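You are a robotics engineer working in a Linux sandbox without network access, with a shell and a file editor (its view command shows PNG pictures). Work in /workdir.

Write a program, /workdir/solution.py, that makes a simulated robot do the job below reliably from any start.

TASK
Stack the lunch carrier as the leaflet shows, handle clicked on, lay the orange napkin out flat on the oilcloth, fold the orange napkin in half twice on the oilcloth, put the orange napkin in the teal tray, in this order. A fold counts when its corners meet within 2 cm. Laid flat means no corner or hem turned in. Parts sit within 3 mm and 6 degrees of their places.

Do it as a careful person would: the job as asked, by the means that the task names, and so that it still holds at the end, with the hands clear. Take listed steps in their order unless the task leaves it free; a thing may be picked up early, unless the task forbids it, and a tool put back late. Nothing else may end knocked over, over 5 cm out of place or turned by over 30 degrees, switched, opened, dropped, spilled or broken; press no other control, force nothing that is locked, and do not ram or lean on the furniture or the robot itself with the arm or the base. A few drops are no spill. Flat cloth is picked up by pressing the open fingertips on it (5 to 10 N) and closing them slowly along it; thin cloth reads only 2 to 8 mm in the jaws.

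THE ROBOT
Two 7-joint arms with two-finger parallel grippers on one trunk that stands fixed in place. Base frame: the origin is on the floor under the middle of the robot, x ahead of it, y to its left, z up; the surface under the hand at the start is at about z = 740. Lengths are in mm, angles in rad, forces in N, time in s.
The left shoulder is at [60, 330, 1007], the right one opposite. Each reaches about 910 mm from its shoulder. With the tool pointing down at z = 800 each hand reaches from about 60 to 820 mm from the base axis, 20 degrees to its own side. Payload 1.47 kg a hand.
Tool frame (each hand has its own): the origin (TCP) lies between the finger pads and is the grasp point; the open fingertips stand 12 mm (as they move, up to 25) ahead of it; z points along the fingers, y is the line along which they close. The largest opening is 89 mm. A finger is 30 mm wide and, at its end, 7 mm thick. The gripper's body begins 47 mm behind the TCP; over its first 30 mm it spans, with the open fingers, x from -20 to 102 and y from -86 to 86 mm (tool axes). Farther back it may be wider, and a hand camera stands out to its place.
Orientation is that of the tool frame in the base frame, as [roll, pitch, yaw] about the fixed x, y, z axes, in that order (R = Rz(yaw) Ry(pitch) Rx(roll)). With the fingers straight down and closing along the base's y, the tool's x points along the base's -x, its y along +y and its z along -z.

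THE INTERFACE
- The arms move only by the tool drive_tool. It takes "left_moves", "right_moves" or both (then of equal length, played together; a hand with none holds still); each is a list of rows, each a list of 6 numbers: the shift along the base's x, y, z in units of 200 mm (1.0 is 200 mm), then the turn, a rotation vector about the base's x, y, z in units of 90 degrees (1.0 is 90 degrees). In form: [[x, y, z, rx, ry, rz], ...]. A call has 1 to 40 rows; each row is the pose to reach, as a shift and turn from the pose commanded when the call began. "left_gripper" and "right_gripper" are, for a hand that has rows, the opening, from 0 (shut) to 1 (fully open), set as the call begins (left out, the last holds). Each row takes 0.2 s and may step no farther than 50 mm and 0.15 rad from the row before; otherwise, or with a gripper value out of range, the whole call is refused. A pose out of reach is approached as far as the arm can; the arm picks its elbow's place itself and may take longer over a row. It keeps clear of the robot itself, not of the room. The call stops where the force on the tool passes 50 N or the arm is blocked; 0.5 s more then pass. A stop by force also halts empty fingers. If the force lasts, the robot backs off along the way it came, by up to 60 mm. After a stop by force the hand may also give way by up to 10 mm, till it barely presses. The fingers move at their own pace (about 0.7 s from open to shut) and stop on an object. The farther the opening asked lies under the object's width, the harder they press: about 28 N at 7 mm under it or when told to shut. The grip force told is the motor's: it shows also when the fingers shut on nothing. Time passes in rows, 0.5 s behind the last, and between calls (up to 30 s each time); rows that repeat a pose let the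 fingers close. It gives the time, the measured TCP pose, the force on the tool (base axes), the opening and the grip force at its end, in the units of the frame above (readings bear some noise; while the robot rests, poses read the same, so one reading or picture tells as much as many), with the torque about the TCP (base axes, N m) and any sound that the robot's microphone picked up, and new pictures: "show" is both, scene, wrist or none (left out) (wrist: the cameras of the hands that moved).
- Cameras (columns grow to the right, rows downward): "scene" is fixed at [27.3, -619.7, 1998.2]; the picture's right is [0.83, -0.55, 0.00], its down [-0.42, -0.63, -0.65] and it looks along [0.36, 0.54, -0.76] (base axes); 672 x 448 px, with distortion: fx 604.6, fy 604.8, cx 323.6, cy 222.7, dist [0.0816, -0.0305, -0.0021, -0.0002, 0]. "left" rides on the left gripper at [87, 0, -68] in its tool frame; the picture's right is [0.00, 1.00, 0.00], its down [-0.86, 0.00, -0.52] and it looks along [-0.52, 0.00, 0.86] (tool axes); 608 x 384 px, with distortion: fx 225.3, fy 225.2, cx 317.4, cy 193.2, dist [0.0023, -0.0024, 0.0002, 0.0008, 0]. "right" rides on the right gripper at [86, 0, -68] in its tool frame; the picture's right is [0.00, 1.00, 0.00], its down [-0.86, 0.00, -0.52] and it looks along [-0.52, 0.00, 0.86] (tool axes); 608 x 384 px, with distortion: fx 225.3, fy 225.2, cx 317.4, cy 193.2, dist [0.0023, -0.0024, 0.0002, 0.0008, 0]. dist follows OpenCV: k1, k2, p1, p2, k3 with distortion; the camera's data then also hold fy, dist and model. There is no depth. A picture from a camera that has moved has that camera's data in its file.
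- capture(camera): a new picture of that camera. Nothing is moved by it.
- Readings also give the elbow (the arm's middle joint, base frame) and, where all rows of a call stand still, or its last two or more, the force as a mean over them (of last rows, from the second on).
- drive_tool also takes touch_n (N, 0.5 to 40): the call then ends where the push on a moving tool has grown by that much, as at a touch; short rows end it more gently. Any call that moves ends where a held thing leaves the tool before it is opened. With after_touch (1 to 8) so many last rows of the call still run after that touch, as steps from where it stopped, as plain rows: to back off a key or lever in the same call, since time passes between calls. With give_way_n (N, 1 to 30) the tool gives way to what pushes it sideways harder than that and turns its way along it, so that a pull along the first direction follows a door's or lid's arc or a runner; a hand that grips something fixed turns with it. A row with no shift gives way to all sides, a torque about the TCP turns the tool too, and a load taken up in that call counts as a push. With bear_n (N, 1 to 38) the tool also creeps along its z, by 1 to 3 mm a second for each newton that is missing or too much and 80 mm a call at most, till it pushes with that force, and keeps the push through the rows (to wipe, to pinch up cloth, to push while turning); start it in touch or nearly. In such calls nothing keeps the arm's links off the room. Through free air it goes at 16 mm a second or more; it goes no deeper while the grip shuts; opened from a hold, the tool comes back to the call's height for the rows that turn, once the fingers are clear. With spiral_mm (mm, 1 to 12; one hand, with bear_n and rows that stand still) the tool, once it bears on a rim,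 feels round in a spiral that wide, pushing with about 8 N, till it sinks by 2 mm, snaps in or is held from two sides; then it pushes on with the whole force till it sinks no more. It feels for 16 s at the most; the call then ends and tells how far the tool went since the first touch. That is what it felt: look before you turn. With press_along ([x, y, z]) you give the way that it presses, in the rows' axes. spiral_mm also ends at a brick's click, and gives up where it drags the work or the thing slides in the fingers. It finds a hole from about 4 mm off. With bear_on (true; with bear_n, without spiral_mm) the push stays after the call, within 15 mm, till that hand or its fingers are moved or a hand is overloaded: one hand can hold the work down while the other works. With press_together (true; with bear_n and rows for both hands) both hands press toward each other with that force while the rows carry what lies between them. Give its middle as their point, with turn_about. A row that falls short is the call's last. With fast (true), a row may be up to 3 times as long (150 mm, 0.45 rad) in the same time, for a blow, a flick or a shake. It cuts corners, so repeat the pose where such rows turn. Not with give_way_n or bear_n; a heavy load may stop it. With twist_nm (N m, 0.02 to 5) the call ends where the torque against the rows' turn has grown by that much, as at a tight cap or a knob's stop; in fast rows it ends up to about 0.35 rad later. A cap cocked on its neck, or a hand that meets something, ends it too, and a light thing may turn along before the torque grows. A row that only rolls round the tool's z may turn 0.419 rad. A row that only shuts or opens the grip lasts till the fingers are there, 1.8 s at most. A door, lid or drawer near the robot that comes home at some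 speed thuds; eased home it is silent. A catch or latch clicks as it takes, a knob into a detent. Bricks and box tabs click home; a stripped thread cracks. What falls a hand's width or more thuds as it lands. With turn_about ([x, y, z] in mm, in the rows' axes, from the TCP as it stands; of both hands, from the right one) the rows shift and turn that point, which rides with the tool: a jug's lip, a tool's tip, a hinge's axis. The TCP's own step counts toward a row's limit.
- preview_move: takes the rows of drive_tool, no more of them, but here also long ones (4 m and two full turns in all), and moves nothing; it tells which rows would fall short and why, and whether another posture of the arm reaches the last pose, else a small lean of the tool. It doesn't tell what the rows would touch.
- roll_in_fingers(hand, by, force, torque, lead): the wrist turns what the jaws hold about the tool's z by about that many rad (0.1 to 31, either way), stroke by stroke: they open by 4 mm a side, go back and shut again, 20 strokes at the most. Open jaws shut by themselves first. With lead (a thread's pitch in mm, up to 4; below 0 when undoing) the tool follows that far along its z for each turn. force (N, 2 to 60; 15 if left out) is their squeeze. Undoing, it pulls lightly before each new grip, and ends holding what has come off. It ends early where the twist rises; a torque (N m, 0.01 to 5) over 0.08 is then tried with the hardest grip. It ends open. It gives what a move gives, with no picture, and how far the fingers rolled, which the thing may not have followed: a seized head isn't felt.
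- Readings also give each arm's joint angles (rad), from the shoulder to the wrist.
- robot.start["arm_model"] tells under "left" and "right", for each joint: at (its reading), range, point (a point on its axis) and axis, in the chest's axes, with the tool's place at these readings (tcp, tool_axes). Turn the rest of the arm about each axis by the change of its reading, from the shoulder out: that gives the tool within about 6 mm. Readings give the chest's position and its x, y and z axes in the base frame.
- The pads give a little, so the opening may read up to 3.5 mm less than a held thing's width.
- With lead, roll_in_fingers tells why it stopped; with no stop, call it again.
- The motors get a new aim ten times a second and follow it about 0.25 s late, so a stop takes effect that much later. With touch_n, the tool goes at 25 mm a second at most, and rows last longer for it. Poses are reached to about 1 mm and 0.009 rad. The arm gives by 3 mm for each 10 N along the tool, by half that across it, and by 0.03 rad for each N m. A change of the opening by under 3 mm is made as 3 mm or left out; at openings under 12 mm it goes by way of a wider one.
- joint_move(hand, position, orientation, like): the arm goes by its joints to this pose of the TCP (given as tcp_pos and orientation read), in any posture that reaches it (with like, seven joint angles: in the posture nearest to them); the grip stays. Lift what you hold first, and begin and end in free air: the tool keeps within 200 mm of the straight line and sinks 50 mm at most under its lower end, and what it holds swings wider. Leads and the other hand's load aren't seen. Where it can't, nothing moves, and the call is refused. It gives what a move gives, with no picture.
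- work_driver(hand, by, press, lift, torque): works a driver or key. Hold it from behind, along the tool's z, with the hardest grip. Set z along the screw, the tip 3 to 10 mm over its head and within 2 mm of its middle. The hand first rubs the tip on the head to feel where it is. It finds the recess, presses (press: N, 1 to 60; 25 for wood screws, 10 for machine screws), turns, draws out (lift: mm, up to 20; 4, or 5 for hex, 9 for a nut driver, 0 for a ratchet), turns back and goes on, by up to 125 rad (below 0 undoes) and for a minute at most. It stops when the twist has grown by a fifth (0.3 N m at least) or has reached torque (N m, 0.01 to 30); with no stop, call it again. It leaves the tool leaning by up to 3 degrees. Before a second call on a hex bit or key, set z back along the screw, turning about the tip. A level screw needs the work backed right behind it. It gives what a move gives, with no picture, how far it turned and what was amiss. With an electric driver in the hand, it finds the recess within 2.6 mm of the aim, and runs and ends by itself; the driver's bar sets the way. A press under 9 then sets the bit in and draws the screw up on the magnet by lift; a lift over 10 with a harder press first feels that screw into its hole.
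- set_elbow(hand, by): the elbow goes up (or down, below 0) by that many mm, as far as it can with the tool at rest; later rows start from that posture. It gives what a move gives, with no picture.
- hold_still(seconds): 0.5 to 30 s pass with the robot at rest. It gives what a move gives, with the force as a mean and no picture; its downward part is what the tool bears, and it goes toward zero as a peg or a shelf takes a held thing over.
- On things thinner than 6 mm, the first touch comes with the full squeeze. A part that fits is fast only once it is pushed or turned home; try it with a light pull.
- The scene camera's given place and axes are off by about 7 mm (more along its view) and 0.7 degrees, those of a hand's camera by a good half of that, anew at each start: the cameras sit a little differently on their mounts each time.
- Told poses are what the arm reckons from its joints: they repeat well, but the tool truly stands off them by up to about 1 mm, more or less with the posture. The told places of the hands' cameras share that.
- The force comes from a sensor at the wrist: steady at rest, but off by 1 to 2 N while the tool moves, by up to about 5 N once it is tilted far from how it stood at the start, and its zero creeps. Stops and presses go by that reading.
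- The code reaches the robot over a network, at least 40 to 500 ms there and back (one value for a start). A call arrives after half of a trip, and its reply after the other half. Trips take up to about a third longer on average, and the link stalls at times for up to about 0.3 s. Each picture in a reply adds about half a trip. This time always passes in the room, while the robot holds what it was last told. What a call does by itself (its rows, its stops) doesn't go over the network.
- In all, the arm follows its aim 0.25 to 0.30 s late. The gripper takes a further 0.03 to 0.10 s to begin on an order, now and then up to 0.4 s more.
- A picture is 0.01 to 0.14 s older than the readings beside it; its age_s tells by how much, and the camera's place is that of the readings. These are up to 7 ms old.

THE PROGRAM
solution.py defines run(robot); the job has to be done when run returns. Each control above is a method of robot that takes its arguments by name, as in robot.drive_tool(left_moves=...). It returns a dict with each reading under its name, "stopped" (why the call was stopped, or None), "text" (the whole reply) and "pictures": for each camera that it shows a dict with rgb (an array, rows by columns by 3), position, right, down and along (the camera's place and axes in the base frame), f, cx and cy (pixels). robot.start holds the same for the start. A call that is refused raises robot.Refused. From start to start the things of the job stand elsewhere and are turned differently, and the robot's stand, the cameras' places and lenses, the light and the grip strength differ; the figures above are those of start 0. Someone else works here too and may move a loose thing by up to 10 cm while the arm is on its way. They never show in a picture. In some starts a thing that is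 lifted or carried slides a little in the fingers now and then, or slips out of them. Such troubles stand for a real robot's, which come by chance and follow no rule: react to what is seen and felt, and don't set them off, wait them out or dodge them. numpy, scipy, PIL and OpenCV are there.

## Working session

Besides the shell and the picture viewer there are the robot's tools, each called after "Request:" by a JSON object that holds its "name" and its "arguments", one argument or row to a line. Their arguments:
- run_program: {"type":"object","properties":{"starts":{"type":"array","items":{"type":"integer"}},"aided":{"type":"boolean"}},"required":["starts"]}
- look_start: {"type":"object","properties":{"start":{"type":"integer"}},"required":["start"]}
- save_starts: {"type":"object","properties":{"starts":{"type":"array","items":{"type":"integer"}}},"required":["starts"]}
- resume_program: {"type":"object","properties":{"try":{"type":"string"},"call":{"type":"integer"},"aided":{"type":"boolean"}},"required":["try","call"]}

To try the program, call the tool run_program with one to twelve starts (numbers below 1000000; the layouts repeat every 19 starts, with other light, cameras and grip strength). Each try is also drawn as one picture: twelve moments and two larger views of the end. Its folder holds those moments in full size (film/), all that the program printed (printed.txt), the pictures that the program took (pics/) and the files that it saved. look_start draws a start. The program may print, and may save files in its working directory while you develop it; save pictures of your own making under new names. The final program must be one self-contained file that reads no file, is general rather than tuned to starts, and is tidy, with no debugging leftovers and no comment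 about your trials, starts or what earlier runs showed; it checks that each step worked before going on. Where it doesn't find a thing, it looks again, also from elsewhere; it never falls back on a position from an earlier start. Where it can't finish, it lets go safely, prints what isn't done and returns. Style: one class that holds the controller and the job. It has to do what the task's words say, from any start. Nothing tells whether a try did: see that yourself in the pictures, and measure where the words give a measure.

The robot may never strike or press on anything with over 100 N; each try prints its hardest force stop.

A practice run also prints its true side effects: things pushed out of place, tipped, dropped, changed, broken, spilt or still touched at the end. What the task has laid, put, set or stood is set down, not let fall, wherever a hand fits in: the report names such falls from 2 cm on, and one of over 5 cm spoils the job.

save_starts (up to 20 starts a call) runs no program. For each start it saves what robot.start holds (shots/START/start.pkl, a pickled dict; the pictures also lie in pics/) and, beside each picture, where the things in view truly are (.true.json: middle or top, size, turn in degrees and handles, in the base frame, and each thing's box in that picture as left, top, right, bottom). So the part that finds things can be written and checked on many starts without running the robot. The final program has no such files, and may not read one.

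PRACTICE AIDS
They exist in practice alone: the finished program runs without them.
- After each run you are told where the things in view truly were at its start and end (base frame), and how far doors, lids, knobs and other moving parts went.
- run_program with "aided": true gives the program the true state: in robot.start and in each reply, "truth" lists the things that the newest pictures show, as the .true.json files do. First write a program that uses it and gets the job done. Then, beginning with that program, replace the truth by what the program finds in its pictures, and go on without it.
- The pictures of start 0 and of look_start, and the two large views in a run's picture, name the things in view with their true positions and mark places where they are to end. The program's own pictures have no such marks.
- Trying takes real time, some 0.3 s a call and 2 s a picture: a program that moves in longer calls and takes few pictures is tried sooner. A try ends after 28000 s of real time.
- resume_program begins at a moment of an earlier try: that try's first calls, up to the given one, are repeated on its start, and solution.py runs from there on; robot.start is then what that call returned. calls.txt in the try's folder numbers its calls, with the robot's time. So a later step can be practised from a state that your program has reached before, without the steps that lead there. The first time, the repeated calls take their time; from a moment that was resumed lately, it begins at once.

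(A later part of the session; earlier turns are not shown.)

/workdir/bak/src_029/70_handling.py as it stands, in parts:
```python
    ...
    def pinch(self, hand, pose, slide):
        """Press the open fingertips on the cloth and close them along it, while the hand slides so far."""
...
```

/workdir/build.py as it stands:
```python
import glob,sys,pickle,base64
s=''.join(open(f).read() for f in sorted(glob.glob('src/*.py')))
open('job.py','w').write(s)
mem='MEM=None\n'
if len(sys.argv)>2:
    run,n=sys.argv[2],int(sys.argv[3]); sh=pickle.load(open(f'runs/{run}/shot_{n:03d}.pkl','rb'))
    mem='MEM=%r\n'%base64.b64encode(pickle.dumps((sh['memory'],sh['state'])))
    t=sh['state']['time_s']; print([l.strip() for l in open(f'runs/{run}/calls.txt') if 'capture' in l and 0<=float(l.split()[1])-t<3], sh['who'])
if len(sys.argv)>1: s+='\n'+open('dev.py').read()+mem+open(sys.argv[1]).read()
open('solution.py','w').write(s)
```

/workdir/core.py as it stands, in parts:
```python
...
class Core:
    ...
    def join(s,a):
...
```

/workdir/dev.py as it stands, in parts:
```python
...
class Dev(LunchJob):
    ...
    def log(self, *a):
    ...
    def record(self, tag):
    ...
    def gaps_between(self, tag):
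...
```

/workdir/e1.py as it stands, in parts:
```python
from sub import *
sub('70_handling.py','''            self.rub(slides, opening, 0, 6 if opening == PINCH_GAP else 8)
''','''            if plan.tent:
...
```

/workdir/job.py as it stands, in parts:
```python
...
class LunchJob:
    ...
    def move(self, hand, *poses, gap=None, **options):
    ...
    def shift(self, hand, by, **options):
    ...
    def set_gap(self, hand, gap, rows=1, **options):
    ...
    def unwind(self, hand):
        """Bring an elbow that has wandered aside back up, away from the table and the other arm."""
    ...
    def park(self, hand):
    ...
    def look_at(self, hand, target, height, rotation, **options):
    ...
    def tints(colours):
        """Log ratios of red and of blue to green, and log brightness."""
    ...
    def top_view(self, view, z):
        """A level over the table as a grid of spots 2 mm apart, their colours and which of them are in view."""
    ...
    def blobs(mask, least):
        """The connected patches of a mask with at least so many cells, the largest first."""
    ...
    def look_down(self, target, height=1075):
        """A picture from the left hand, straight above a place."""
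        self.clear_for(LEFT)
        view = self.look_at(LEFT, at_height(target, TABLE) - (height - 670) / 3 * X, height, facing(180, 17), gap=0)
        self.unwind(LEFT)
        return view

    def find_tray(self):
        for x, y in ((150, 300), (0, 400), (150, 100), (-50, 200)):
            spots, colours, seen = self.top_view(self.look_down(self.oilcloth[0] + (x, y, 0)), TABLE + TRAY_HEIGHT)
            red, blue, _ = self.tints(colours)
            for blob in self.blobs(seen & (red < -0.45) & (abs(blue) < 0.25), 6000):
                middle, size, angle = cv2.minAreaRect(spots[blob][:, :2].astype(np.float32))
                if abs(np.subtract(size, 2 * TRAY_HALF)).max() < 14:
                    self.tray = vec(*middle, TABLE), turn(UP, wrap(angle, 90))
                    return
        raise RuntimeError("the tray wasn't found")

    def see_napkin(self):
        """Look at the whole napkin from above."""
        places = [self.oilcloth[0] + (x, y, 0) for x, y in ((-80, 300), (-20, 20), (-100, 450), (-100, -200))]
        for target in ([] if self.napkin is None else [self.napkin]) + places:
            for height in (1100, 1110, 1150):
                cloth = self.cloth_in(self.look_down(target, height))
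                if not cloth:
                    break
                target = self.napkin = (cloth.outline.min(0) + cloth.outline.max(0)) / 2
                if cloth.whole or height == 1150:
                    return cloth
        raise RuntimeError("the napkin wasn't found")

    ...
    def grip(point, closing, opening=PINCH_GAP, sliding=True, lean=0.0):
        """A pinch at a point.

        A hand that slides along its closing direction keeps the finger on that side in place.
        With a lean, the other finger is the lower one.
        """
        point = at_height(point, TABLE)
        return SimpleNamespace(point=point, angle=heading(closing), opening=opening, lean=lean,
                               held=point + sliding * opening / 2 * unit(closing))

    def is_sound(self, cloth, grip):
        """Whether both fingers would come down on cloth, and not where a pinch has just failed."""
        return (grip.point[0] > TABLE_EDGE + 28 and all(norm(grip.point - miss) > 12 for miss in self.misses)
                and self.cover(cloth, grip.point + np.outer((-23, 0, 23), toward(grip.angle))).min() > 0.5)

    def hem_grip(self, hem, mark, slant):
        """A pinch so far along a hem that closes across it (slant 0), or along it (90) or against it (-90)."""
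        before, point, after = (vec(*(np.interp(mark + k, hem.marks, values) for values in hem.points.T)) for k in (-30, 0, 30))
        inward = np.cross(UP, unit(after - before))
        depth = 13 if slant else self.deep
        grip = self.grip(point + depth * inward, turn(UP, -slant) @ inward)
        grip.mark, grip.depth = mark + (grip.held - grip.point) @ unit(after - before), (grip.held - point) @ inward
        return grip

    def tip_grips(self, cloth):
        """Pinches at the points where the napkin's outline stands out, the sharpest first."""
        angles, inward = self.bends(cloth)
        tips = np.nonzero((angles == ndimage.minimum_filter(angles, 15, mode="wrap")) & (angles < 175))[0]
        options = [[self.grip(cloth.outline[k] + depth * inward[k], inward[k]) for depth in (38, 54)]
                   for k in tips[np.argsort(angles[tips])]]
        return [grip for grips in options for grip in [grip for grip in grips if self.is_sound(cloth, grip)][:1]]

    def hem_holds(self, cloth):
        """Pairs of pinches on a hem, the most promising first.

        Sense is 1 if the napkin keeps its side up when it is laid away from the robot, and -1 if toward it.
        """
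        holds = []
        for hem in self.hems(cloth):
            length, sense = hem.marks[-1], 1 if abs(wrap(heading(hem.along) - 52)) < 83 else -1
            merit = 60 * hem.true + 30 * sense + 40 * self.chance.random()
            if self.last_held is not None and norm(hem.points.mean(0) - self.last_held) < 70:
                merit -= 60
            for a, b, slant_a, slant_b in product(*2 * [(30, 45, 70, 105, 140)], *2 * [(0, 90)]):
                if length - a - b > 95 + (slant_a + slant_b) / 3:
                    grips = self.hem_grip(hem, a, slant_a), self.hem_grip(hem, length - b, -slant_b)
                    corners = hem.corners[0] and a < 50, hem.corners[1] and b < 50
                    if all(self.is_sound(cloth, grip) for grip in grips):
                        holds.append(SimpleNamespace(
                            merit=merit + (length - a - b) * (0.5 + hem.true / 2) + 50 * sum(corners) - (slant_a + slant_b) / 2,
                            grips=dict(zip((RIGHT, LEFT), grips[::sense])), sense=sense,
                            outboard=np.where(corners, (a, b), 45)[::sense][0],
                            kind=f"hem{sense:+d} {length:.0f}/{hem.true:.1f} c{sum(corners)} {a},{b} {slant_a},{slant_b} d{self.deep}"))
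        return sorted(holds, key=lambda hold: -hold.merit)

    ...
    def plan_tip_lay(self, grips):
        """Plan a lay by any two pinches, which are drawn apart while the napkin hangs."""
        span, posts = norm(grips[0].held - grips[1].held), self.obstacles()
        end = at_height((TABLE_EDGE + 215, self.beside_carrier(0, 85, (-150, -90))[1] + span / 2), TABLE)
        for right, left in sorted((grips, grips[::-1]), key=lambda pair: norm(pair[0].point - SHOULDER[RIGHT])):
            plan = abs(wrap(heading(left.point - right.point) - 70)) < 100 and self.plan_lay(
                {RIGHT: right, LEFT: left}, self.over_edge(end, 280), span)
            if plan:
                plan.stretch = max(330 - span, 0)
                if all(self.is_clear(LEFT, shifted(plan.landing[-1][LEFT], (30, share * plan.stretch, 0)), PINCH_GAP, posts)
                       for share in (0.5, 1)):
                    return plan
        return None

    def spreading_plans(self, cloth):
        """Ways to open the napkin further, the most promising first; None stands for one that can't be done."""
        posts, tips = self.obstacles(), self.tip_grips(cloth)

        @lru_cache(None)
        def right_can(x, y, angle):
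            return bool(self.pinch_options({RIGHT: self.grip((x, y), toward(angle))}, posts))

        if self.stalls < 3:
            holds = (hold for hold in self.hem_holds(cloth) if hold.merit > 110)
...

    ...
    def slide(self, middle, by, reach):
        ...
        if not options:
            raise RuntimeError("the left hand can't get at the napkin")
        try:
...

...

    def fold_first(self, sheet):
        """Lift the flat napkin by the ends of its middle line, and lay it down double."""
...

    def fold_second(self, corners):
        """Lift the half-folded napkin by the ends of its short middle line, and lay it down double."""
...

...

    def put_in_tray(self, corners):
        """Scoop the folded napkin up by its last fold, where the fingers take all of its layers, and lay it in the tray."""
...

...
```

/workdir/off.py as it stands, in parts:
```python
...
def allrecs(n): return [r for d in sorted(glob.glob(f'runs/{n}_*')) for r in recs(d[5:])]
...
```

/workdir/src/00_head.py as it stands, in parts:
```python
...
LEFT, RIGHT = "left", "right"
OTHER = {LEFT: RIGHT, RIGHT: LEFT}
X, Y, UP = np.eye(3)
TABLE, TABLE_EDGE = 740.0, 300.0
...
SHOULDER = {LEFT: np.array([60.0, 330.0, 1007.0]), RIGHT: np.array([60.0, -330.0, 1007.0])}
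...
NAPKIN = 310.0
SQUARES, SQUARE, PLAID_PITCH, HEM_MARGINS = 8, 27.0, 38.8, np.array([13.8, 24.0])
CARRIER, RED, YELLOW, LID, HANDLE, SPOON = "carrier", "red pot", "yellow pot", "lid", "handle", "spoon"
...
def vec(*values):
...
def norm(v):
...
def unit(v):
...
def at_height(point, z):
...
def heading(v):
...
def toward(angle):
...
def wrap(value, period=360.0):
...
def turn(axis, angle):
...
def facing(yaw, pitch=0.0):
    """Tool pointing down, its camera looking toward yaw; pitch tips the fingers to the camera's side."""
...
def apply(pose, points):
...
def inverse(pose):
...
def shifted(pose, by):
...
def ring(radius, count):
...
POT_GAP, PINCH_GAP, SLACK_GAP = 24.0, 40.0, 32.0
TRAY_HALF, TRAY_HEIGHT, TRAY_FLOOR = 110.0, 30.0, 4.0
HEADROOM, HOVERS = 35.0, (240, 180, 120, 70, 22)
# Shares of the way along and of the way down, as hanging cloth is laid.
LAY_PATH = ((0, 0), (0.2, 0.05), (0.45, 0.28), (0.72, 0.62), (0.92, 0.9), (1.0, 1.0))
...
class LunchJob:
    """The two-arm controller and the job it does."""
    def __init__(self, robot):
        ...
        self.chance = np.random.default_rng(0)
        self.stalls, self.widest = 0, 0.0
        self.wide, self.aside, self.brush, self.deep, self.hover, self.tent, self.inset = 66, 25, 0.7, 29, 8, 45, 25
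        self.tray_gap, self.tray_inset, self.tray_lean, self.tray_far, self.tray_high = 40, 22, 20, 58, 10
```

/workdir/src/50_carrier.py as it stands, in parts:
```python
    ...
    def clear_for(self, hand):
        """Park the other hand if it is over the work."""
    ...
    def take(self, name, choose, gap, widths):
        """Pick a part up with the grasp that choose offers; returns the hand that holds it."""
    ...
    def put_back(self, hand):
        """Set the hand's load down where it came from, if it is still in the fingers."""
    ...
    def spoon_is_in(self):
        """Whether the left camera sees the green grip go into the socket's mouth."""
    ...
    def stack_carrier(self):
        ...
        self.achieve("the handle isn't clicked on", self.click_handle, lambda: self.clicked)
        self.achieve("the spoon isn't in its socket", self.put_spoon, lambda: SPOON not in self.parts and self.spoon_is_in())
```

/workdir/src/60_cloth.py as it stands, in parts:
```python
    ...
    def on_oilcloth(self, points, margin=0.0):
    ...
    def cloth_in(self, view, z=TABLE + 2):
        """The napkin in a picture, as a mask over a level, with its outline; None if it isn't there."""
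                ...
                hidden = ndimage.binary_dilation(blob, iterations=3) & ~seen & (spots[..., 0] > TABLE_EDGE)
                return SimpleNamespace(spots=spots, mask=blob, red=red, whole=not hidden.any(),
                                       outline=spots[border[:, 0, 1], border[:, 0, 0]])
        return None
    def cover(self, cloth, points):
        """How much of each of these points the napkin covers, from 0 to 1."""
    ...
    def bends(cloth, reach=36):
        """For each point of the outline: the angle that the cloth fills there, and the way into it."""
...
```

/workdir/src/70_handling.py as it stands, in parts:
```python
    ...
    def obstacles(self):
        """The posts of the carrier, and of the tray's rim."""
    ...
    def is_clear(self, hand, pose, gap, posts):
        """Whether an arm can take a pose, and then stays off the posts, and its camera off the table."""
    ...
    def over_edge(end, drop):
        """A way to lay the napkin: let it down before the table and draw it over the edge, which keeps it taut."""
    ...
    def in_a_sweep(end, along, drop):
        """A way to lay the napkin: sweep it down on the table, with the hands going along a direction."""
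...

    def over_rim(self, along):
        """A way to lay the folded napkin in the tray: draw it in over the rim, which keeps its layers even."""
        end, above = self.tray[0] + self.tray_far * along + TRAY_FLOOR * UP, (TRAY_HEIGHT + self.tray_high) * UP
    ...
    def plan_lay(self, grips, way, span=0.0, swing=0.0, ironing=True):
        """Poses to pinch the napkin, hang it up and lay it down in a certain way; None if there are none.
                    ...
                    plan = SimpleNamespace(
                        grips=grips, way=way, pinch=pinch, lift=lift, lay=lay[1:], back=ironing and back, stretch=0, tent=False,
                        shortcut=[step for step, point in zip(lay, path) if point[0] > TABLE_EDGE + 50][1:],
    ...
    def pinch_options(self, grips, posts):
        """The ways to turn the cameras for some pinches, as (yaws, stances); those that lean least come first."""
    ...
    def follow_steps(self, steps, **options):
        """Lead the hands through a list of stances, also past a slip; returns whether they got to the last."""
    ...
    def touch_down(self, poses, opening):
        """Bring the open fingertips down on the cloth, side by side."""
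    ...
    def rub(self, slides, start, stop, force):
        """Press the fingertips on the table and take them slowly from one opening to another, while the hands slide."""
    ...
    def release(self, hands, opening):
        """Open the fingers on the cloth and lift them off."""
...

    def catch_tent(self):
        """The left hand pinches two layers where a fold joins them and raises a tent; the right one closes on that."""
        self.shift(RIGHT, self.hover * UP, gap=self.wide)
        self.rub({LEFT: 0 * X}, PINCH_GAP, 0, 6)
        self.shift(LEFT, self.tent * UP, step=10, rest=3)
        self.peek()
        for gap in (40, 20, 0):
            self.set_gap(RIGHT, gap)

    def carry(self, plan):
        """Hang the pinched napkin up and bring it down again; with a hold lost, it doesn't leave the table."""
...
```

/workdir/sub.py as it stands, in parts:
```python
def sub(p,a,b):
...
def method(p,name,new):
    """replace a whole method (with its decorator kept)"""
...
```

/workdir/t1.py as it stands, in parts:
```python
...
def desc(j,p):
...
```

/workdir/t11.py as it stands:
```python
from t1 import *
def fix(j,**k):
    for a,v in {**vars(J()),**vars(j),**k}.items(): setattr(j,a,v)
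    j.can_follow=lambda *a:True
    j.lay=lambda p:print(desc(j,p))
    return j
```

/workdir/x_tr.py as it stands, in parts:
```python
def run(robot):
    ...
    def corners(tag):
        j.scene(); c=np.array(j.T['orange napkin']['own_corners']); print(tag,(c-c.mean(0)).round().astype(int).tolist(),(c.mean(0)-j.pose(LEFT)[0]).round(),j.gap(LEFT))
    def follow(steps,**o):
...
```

```bash
cd /workdir; cat > src/80_napkin.py <<'E'

    # ---------------------------------------------------------------- finding the napkin and the tray

    def look_down(self, target, height=1075):
        """A picture from the left hand, straight above a place."""
        self.clear_for(LEFT)
        view = self.look_at(LEFT, at_height(target, TABLE) - (height - 670) / 3 * X, height, facing(180, 17), gap=0)
        self.unwind(LEFT)
        return view

    def teal_patches(self, view):
        spots, colours, seen = self.top_view(view, TABLE + TRAY_HEIGHT)
        red, blue, _ = self.tints(colours)
        return [spots[blob] for blob in self.blobs(seen & (red < -0.45) & (abs(blue) < 0.25), 1500)]

    def find_tray(self):
        known = [] if self.tray is None else [self.tray[0]]
        for place in known + [self.oilcloth[0] + (x, y, 0) for x, y in ((150, 300), (0, 400), (150, 100), (-50, 200))]:
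            for patch in self.teal_patches(self.look_down(place)):
                middle, size, angle = cv2.minAreaRect(patch[:, :2].astype(np.float32))
                if abs(np.subtract(size, 2 * TRAY_HALF)).max() < 14:
                    self.tray = vec(*middle, TABLE), turn(UP, wrap(angle, 90))
                    return self.tray
        raise RuntimeError("the tray wasn't found")

    def in_tray(self, points, margin=0.0):
        return (abs(apply(inverse(self.tray), points)[..., :2]) < TRAY_HALF - margin).all(-1)

    def see_napkin(self):
        """Look at the whole napkin from above, and find the tray anew if it shows elsewhere."""
        places = [self.oilcloth[0] + (x, y, 0) for x, y in ((-80, 300), (-20, 20), (-100, 450), (150, 300), (-100, -200))]
        for target in ([] if self.napkin is None else [self.napkin]) + places:
            for height in (1100, 1110, 1150):
                view = self.look_down(target, height)
                cloth = self.cloth_in(view)
                if not cloth:
                    break
                target = self.napkin = (cloth.outline.min(0) + cloth.outline.max(0)) / 2
                if cloth.whole or height == 1150:
                    if any(self.in_tray(patch, -8).mean() < 0.95 for patch in self.teal_patches(view)[:1]):
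                        self.attempt(self.find_tray)
                    return cloth
        raise RuntimeError("the napkin wasn't found")

    # ---------------------------------------------------------------- spreading the napkin

    @staticmethod
    def grip(point, closing, opening=PINCH_GAP, sliding=True, lean=0.0):
        """A pinch at a point.

        A hand that slides along its closing direction keeps the finger on that side in place.
        With a lean, the other finger is the lower one.
        """
        point = at_height(point, TABLE)
        return SimpleNamespace(point=point, angle=heading(closing), opening=opening, lean=lean,
                               held=point + sliding * opening / 2 * unit(closing))

    def is_sound(self, cloth, grip):
        """Whether both fingers would come down on cloth, and not where a pinch has just failed."""
        return (grip.point[0] > TABLE_EDGE + 28 and all(norm(grip.point - miss) > 12 for miss in self.misses)
                and self.cover(cloth, grip.point + np.outer((-23, 0, 23), toward(grip.angle))).min() > 0.5)

    def hem_grip(self, hem, mark, slant):
        """A pinch so far along a hem that closes across it (slant 0), or along it (90) or against it (-90)."""
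        before, point, after = np.transpose([np.interp(mark + vec(-30, 0, 30), hem.marks, row) for row in hem.points.T])
        along = unit(after - before)
        inward = np.cross(UP, along)
        grip = self.grip(point + (13 if slant else 29) * inward, turn(UP, -slant) @ inward)
        grip.mark, grip.depth = mark + (grip.held - grip.point) @ along, (grip.held - point) @ inward
        return grip

    def tip_grips(self, cloth):
        """Pinches at the points where the napkin's outline stands out, the sharpest first."""
        angles, inward = self.bends(cloth)
        tips = np.nonzero((angles == ndimage.minimum_filter(angles, 15, mode="wrap")) & (angles < 175))[0]
        options = [[self.grip(cloth.outline[k] + depth * inward[k], inward[k]) for depth in (38, 54)]
                   for k in tips[np.argsort(angles[tips])]]
        return [grip for grips in options for grip in [grip for grip in grips if self.is_sound(cloth, grip)][:1]]

    def hem_holds(self, cloth):
        """Pairs of pinches on a hem, the most promising first.

        Sense is 1 if the napkin keeps its side up when it is laid away from the robot, and -1 if toward it.
        Outboard is how much of the hem is taken to lie beyond the right hand.
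        """
        holds = []
        for hem in self.hems(cloth):
            length, sense = hem.marks[-1], 1 if abs(wrap(heading(hem.along) - 52)) < 83 else -1
            merit = 60 * hem.true + 30 * sense + 40 * self.chance.random()
            if self.last_held is not None and norm(hem.points.mean(0) - self.last_held) < 70:
                merit -= 60
            for a, b, slant_a, slant_b in product(*2 * [(30, 45, 70, 105, 140)], *2 * [(0, 90)]):
                if length - a - b < 95 + (slant_a + slant_b) / 3:
                    continue
                grips = self.hem_grip(hem, a, slant_a), self.hem_grip(hem, length - b, -slant_b)
                corners = hem.corners[0] and a < 50, hem.corners[1] and b < 50
                gain = (length - a - b) * (0.5 + hem.true / 2) + 50 * sum(corners) - (slant_a + slant_b) / 2
                if merit + gain > 110 and all(self.is_sound(cloth, grip) for grip in grips):
                    holds.append(SimpleNamespace(merit=merit + gain, grips=dict(zip((RIGHT, LEFT), grips[::sense])),
                                                 sense=sense, outboard=np.where(corners, (a, b), 45)[::sense][0]))
                    holds[-1].kind = f"hem{sense:+d} {length:.0f}/{hem.true:.1f} c{sum(corners)} {a},{b} {slant_a},{slant_b}"  # DEV
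        return sorted(holds, key=lambda hold: -hold.merit)

    def beside_carrier(self, x, room, limits):
        """A place so far ahead of the oilcloth's middle and so far left of the carrier, within limits either way."""
        posts, middle = self.posts(), self.oilcloth[0]
        return middle + (x, np.clip((posts[:, 1] + posts[:, 2]).max() + room - middle[1], *limits), 0)

    def plan_hem_lay(self, hold):
        """Plan a lay by a hem that leaves the napkin as near to the oilcloth's middle as the arms allow."""
        right, left = hold.grips[RIGHT], hold.grips[LEFT]
        span, depth = abs(left.mark - right.mark) - 2, (left.depth + right.depth) / 2
        offset = hold.sense * (NAPKIN / 2 - depth), hold.outboard + (span - NAPKIN) / 2, 0
        for x in (-20, -45, -62, -78, -110) if hold.sense > 0 else (-20, -45):
            end, drop = self.beside_carrier(x, 205, (-15, 28)) + offset, NAPKIN - depth + 20
            way = self.over_edge(end, drop) if hold.sense > 0 else self.in_a_sweep(end, -X, drop)
            plan = self.plan_lay(hold.grips, way, span)
            if plan:
                self.kind = self.kind[:5] + f'{x}' + self.kind[5:]  # DEV
                return plan
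        return None

    def plan_tip_lay(self, grips):
        """Plan a lay by any two pinches, which are drawn apart while the napkin hangs."""
        span, posts = norm(grips[0].held - grips[1].held), self.obstacles()
        end = at_height((TABLE_EDGE + 215, self.beside_carrier(0, 85, (-150, -90))[1] + span / 2), TABLE)
        for right, left in sorted((grips, grips[::-1]), key=lambda pair: norm(pair[0].point - SHOULDER[RIGHT])):
            plan = (abs(wrap(heading(left.point - right.point) - 70)) < 100
                    and self.plan_lay({RIGHT: right, LEFT: left}, self.over_edge(end, 280), span))
            if plan:
                plan.stretch = max(330 - span, 0)
                stretched = [shifted(plan.landing[-1][LEFT], (30, share * plan.stretch, 0)) for share in (0.5, 1)]
                if all(self.is_clear(LEFT, pose, PINCH_GAP, posts) for pose in stretched):
                    return plan
        return None

    def spreading_plans(self, cloth):
        """Ways to open the napkin further, the most promising first; None stands for one that can't be done."""
        posts, tips = self.obstacles(), self.tip_grips(cloth)

        @lru_cache(None)
        def right_can_at(x, y, angle):
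            return bool(self.pinch_options({RIGHT: self.grip((x, y), toward(angle))}, posts))

        def right_can(grip):
            return right_can_at(*grip.point[:2], grip.angle)

        def spacing(grips):
            return norm(grips[0].held - grips[1].held)

        if self.stalls < 3:
            for hold in islice((hold for hold in self.hem_holds(cloth) if right_can(hold.grips[RIGHT])), 20):
                self.kind = hold.kind  # DEV
                yield self.plan_hem_lay(hold)
            for grips in sorted(combinations(tips, 2), key=lambda grips: 60 * self.chance.random() - spacing(grips)):
                if 130 < spacing(grips) < 320 and any(map(right_can, grips)):
                    self.kind = f"pair {spacing(grips):.0f}"  # DEV
                    yield self.plan_tip_lay(grips)
        self.stalls, self.widest = 0, 0
        depths = ndimage.distance_transform_edt(cloth.mask)
        deepest = cloth.spots[np.unravel_index(depths.argmax(), depths.shape)]
        central = [self.grip(deepest, toward(angle + 90 * self.chance.random())) for angle in (0, 90)]
        end = at_height((TABLE_EDGE + 130, self.beside_carrier(0, 85, (-130, -90))[1]), TABLE)
        for grip in tips[:max(3 - len(self.misses), 0)] + central + tips:
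            self.kind = "single"  # DEV
            yield self.plan_lay({LEFT: grip}, self.in_a_sweep(end, toward(-100 + 15 * self.chance.random()), 390))

    def slide(self, by):
        """Press the open fingertips on the napkin, ahead of its middle, and draw it along the table."""
        self.kind = "slide"  # DEV
        for reach in (90, 45):
            grip = self.grip(self.napkin + reach * unit(by), np.cross(UP, by), 76, sliding=False)
            grip.held = grip.point + by
            for _, poses in self.pinch_options({LEFT: grip}, self.obstacles()):
                try:
                    self.touch_down(poses, grip.opening)
                    self.rub({LEFT: by}, grip.opening, grip.opening, 4)
                finally:
                    self.release([LEFT], grip.opening)
                self.napkin = self.napkin + by
                return
        raise RuntimeError("the left hand can't get at the napkin")

    def spread(self, cloth):
        """Slide a napkin that only lies in the wrong place; else hang it up and lay it down once."""
        by = self.beside_carrier(-12, 205, (0, 12)) - at_height(self.napkin, TABLE)
        astray = self.is_flat(cloth) or cloth.share > 0.78 and cloth.outline[:, 0].min() < TABLE_EDGE
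        self.slides = self.slides + 1 if astray and self.slides < 2 and norm(by) > 8 else 0
        if self.slides:
            self.slide(by)
        else:
            self.stalls = 0 if cloth.share > min(self.widest + 0.04, 0.75) else self.stalls + 1
            self.widest = max(self.widest, cloth.share)
            self.lay(self.spreading_plans(cloth))

    # ---------------------------------------------------------------- folding the napkin

    def fold_plans(self, right, left, insets, ends):
        """Plans to hang the napkin up by the line between two points of its edges, and to lay it down double."""
        along = unit(left - right)
        for inset, x in product(insets, ends):
            grips = {hand: self.grip(point, np.cross(UP, along), sliding=False)
                     for hand, point in ((RIGHT, right + inset * along), (LEFT, left - inset * along))}
            way = self.over_edge(self.beside_carrier(x, 215, (0, 25)), NAPKIN / 2)
            yield self.plan_lay(grips, way, norm(left - right) - 2 * inset - 1, ironing=False)

    def fold_first(self, cloth):
        """Fold the flat napkin along the middle line that runs from side to side."""
        sheet, lines = self.sheet(cloth), []
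        for axis in (0, 1):
            share = 0.5 + (sheet.margins[axis] - sheet.margins[axis + 2]) / 2 / PLAID_PITCH
            line = (1 - share) * sheet.middles.take(3, axis) + share * sheet.middles.take(4, axis)
            lines.append([line[0] + sheet.margins[3 - axis] * unit(line[0] - line[2]),
                          line[-1] + sheet.margins[1 - axis] * unit(line[-1] - line[-3])])
        right, left = sorted(max(lines, key=lambda ends: abs(ends[0] - ends[1])[1]), key=lambda end: end[1])
        self.lay(self.fold_plans(right, left, (22, 40, 60), (30, 0)))

    def fold_second(self, cloth):
        """Fold the halved napkin along its short middle line; the first fold lies on the far side."""
        middles = self.side_middles(cloth)
        hems, fold = sorted(min((middles[::2], middles[1::2]), key=lambda ends: norm(ends[0] - ends[1])),
                            key=lambda end: end[0])
        self.lay(self.fold_plans(hems, fold, (25, 18), (10, -15)), tent=True)

    def put_in_tray(self, cloth):
        """Scoop the folded napkin up by its last fold, on the far side, and lay it in the tray."""
        self.find_tray()
        middles = self.side_middles(self.see_napkin())
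        fold = max(middles, key=lambda middle: middle[0])
        inward = unit(middles.mean(0) - fold)
        grip = self.grip(fold + 2 * inward, inward, lean=20)
        sides = sorted(ring(1, 4) @ self.tray[1].T, key=lambda side: -side @ toward(60))[:2]
        self.lay(self.plan_lay({LEFT: grip}, self.over_rim(side, far), swing=wrap(heading(side) - heading(-inward)),
                               ironing=False) for side in sides for far in (62, 58, 54))

    def progress(self, cloth):
        """How many of the napkin's steps would leave it as it looks."""
        if self.on_oilcloth(cloth.outline, -3).all():
            return 1 if self.is_flat(cloth) else 2 if self.is_folded(cloth, 1) else 3 if self.is_folded(cloth, 2) else 0
        return 4 if self.in_tray(cloth.outline, 2).all() and self.is_folded(cloth, 2) else 0

    def do_napkin(self):
        """Take the napkin through its steps, each checked by a look; after one that went wrong, spread it anew."""
        steps = [(self.spread, "laid flat"), (self.fold_first, "folded"), (self.fold_second, "folded twice"),
                 (self.put_in_tray, "in the tray")]
        self.achieve("the napkin isn't begun: the tray wasn't found", self.find_tray, lambda: self.tray, 2)
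        done = repeats = 0
        for _ in range(MOST_LAYS):
            cloth = self.attempt(self.see_napkin) or self.see_napkin()
            seen = self.progress(cloth)
            repeats = repeats + 1 if seen == done else 0
            done = seen if seen in (1, done, done + 1) and repeats < 3 else 0
            if done == len(steps):
                return
            self.attempt(lambda: steps[done][0](cloth))
        raise RuntimeError(f"the napkin isn't {steps[done][1]}")
E
cat > src/90_run.py <<'E'

    # ---------------------------------------------------------------- the job

    def attempt(self, step):
        """Run a step and return its result; after trouble, say so and return None."""
        try:
            return step()
        except (RuntimeError, self.robot.Refused) as trouble:
            print("Trouble:", trouble)
            return None

    def achieve(self, lack, step, done, tries=5):
        """Repeat a step till a check shows that it worked; lack says what isn't done otherwise."""
        for _ in range(tries):
            self.attempt(step)
            self.free_hands()
            if self.attempt(done):
                return
        raise RuntimeError(lack)

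    def free_hands(self):
        for hand in 2 * list(OTHER):
            if self.held[hand]:
                self.attempt(lambda: self.put_back(hand))

    def run(self):
        todo = ["stacking the carrier", "laying out, folding and putting away the napkin"]
        try:
            self.achieve("the oilcloth wasn't found", self.calibrate, lambda: self.oilcloth, 3)
            for part in (self.stack_carrier, self.do_napkin):
                part()
                todo.pop(0)
            print("Done: the carrier is stacked, and the napkin lies folded in the tray.")
        except (RuntimeError, self.robot.Refused) as lack:
            print(f"Not done: {' and '.join(todo)}, as {lack}.")
        self.free_hands()
        for hand in OTHER:
            self.attempt(lambda: self.park(hand))


def run(robot):
    LunchJob(robot).run()
E
cat > tmp/e.py <<'E'
from sub import *
sub('50_carrier.py','''        self.achieve("the spoon isn't in its socket", self.put_spoon, lambda: SPOON not in self.parts and self.spoon_is_in())
''','''        self.achieve("the spoon isn't in its socket", self.put_spoon,
                     lambda: SPOON not in self.parts and self.spoon_is_in())
        self.stack.append(SPOON)
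''')
s=open('src/00_head.py').read()
i=s.index('        self.wide, self.aside'); j=s.index('\n',s.index('self.tray_gap'))
s=s[:i]+s[j+1:]
s=s.replace("self.stalls, self.widest = 0, 0.0","self.slides, self.stalls, self.widest = 0, 0, 0.0")
s=s.replace("HEADROOM, HOVERS = 35.0, (240, 180, 120, 70, 22)","HEADROOM, HOVERS = 35.0, (240, 180, 120, 70, 22)\nMOST_LAYS = 70")
open('src/00_head.py','w').write(s)
method('70_handling.py','over_rim','''
    def over_rim(self, along, far):
        """A way to lay the folded napkin so far into the tray: draw it in over the rim, which keeps its layers even."""
        end, above = self.tray[0] + far * along + TRAY_FLOOR * UP, (TRAY_HEIGHT + 10) * UP
        path = self.in_a_sweep(end - 150 * along + above - 30 * UP, along, NAPKIN / 2).paths[0]
        return SimpleNamespace(paths=[path + [end - k * along + above for k in (100, 10)]], end=end, brush=10 * along,
                               middle=self.tray[0], pace=dict(step=25))
''')
method('70_handling.py','catch_tent','''
    def catch_tent(self):
        """The left hand pinches two layers where a fold joins them and raises a tent; the right one closes on that."""
        self.shift(RIGHT, 8 * UP, gap=66)
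        self.rub({LEFT: 0 * X}, PINCH_GAP, 0, 6)
        self.shift(LEFT, 45 * UP, step=10, rest=3)
        for gap in (40, 20, 0):
            self.set_gap(RIGHT, gap)
''')
sub('70_handling.py',", stretch=0, tent=False,",", stretch=0,")
method('70_handling.py','lay','''
    def lay(self, plans, tent=False):
        """Pinch the napkin, hang it up, lay it down and let go, by the first of some plans that can be done."""
        plan = next(filter(None, plans), None)
        if not plan:
            raise RuntimeError("the hands can't get at the napkin")
        slides = {hand: grip.held - grip.point - grip.opening / 2 * np.sin(np.radians(grip.lean)) * UP
                  for hand, grip in plan.grips.items()}
        opening, misses = plan.grips[LEFT].opening, self.misses
        self.misses = misses + [grip.point for grip in plan.grips.values()]
        try:
            self.touch_down(plan.pinch, opening)
            if tent:
                self.catch_tent()
            else:
                self.rub(slides, opening, 0, 6)
            missed = [grip.point for hand, grip in plan.grips.items() if not 1.3 < self.gap(hand) < 30]
            self.misses = missed and misses + missed
            if missed:
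                self.follow_steps([plan.pinch], touch_n=3)
                self.rub({hand: -slide for hand, slide in slides.items()}, 0, opening + 2, 3)
                raise RuntimeError("the fingers didn't get a good hold of the napkin")
            self.napkin, self.last_held = plan.way.middle, plan.way.end
            self.carry(plan)
            if plan.back:
                self.rub(plan.back, 0, opening + 2, 3)
            else:
                opening = SLACK_GAP
        finally:
            self.release(plan.grips, opening)
''')
sub('70_handling.py','''                self.follow_steps([plan.pinch], touch_n=3)
''','''                if tent:
                    self.move(LEFT, plan.pinch[LEFT], touch_n=3)
''')
sub('60_cloth.py',"return SimpleNamespace(spots=spots, mask=blob, red=red, whole=not hidden.any(),\n                                       outline=","return SimpleNamespace(spots=spots, mask=blob, red=red, whole=not hidden.any(),\n                                       share=4 * blob.sum() / NAPKIN ** 2, outline=")
open('src/60_cloth.py','a').write('''
    def is_flat(self, cloth):
        sheet = self.sheet(cloth)
        return bool(sheet) and sheet.flaw < 6.5

    @staticmethod
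    def corners(cloth):
        """The corners of the four-sided figure that fits the napkin's outline, in their order round it."""
        points = cloth.outline[:, :2]
        corners = cv2.boxPoints(cv2.minAreaRect(points.astype(np.float32)))
        for _ in range(3):
            lines = []
            for a, b in zip(corners, np.roll(corners, -1, 0)):
                along, across = ((points - a) @ turn(UP, heading(b - a))[:2, :2]).T
                own = np.vstack([a, b, points[(abs(along / norm(b - a) - 0.5) < 0.42) & (abs(across) < 30)]])
                vx, vy, x, y = cv2.fitLine(own.astype(np.float32), cv2.DIST_HUBER, 0, 0.01, 0.01).ravel()
                lines.append((-vy, vx, vy * x - vx * y))
            crossings = np.cross(np.roll(lines, 1, 0), lines)
            corners = crossings[:, :2] / crossings[:, 2:]
        return np.column_stack([corners, np.full(4, TABLE)])

    def side_middles(self, cloth):
        corners = self.corners(cloth)
        return (corners + np.roll(corners, -1, 0)) / 2

    def is_folded(self, cloth, folds):
        """Whether the napkin has the size and shape that one or two even folds give it."""
        if abs(cloth.share * 2 ** folds - 1) > 0.2:
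            return False
        corners = self.corners(cloth)
        excess = np.sort(norm(corners - np.roll(corners, 1, 0))) - NAPKIN / vec(2, 2, folds, folds)
        return -16 < excess.min() and excess[:2].max() < 12 and excess.max() < 17
''')
E
python tmp/e.py
cat > x_full.py <<'E'
def run(robot):
    j=Dev(robot); j.loud=False; out=[]; n=[0]
    def wrap_step(name,k):
        f=getattr(j,name)
        def g(c):
            if j.state['time_s']>LIMIT: raise KeyboardInterrupt
            j.note=''; j.kind=name
            try: j.attempt(lambda:f(c))
            finally:
                if k is None: n[0]+=1; j.record(f'{n[0]}')
                else:
                    bad='!'*('!' in j.note); j.gaps_between(name); p=np.array(j.T['orange napkin']['own_corners']); d=sorted(norm(a-b) for a,b in combinations(p,2))[k]
                    out.append(f"{f'@{n[0]} '*(k==1)}{name[-3:]}:{d:.0f}{bad}"); n[0]=0
        setattr(j,name,g)
    if robot.start.get('truth'):
        for name,k in (('spread',None),('fold_first',1),('fold_second',5),('put_in_tray',5)): wrap_step(name,k)
    pr=j.progress
    def progress(c):
        r=pr(c); s=j.sheet(c); q=j.corners(c)
        j.log('SEEN',r,'share %.2f'%c.share,'flaw',s and round(s.flaw,1),norm(q-np.roll(q,1,0)),'shot',j.count-1); return r
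    j.progress=progress
    sc=j.stack_carrier
    def stack(): sc(); out.append(f"carrier@{j.state['time_s']:.0f}{j.note}")
    j.stack_carrier=stack
    try: j.run()
    except KeyboardInterrupt: out.append(f'TIME @{n[0]}')
    except Exception as e: j.log('CRASH',traceback.format_exc()); out.append('crash '+repr(e)[:80])
    print(*out)
LIMIT=1300
E
python build.py x_full.py; python - <<'E'
from t11 import *
j,v=L('045_start6',0); c=j.cloth_in(v); fix(j); print(j.progress(c), [j.in_tray(p,-8).mean() for p in j.teal_patches(v)])
j,v=L('047_start6',5); c=j.cloth_in(v); fix(j); q=j.corners(c); print(j.progress(c),c.share,norm(q-np.roll(q,1,0)), [j.in_tray(p,-8).mean() for p in j.teal_patches(v)])
for r,n in (('046_start6',5),('044_start6',4),('044_start6',0),('044_start6',3)):
    j,v=L(r,n); c=j.cloth_in(v); fix(j); q=j.corners(c); print(j.progress(c),c.share,norm(q-np.roll(q,1,0)))
j,v=L('044_start6',0); c=j.cloth_in(v); fix(j); j.lay=lambda ps,**k:print(desc(j,next(filter(None,ps)))); j.fold_second(c)
for r in allrecs('041')[5:60:4]:
    j,v=L(r['run'],after(r)); c=j.cloth_in(v); fix(j); j.lay=lambda ps,**k:print(desc(j,next(filter(None,ps))),end=' '); j.slide=lambda by:print('slide',by); t=time.time(); j.spread(c); print(j.kind,'%.1fs'%(time.time()-t))
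E
```

```text
3 [np.float64(1.0)]
4 0.2639334027055151 [157.9  161.24 158.12 153.4 ] [np.float64(1.0)]
4 0.2641831425598335 [159.62 151.88 156.48 157.29]
0 0.2598126951092612 [163.34 136.91 160.26 165.3 ]
2 0.5132986472424558 [153.8  311.7  157.91 314.66]
3 0.2526118626430801 [155.12 154.63 152.44 155.05]
pinch l25/r25 hang l30/r20 [-179   17  217] rest l30/r15 [10 18 32]
pinch l15/r10 hang l0/r5 [-179   -2  340] rest l0/r10 [44 -3 30] hem+1-62 292/1.0 c2 30,30 0,0 1.0s
pinch l0 hang l0 [-149  409  449] rest l0 [-110 -108   29] single 0.2s
pinch l15/r10 hang l15/r45 [200 -31 339] rest l5/r5 [-126  -28   30] hem-1-20 238/0.8 c1 30,30 0,0 0.4s
pinch l0/r20 hang l10/r45 [163   0 339] rest l0/r0 [-125    3   29] hem-1-20 295/0.9 c1 30,45 0,0 0.5s
pinch l0/r20 hang l10/r45 [163  -9 339] rest l5/r0 [-126   -4   29] hem-1-20 293/0.9 c1 45,45 0,0 0.6s
pinch l0/r0 hang l0/r10 [-181  -23  340] rest l0/r25 [-29 -23  31] pair 201 1.3s
pinch l20/r20 hang l20/r10 [-179  -40  342] rest l20/r10 [ -4 -40  31] hem+1-110 203/0.8 c0 30,30 0,0 1.7s
pinch l0/r0 hang l10/r45 [164 -10 338] rest l0/r0 [-126   -5   29] hem-1-20 276/0.3 c1 30,30 0,0 0.7s
pinch l0 hang l5 [-93 402 450] rest l0 [-109 -115   29] single 2.3s
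pinch l0/r10 hang l0/r0 [-175  -11  339] rest l0/r5 [-21 -11  29] pair 213 1.8s
pinch l0/r0 hang l0/r5 [-179   -5  340] rest l0/r10 [27 -6 30] hem+1-78 303/0.8 c1 70,30 0,0 1.3s
pinch l5/r10 hang l0/r0 [-179    6  340] rest l0/r5 [-3  5 29] hem+1-110 311/1.0 c2 30,30 0,0 1.1s
pinch l10/r10 hang l0/r5 [-179    1  340] rest l0/r5 [-3  1 29] hem+1-110 308/1.0 c2 30,30 0,0 1.1s
pinch l5/r10 hang l0/r5 [-179    5  340] rest l0/r5 [-3  5 29] hem+1-110 311/1.0 c2 30,30 0,0 1.2s
```

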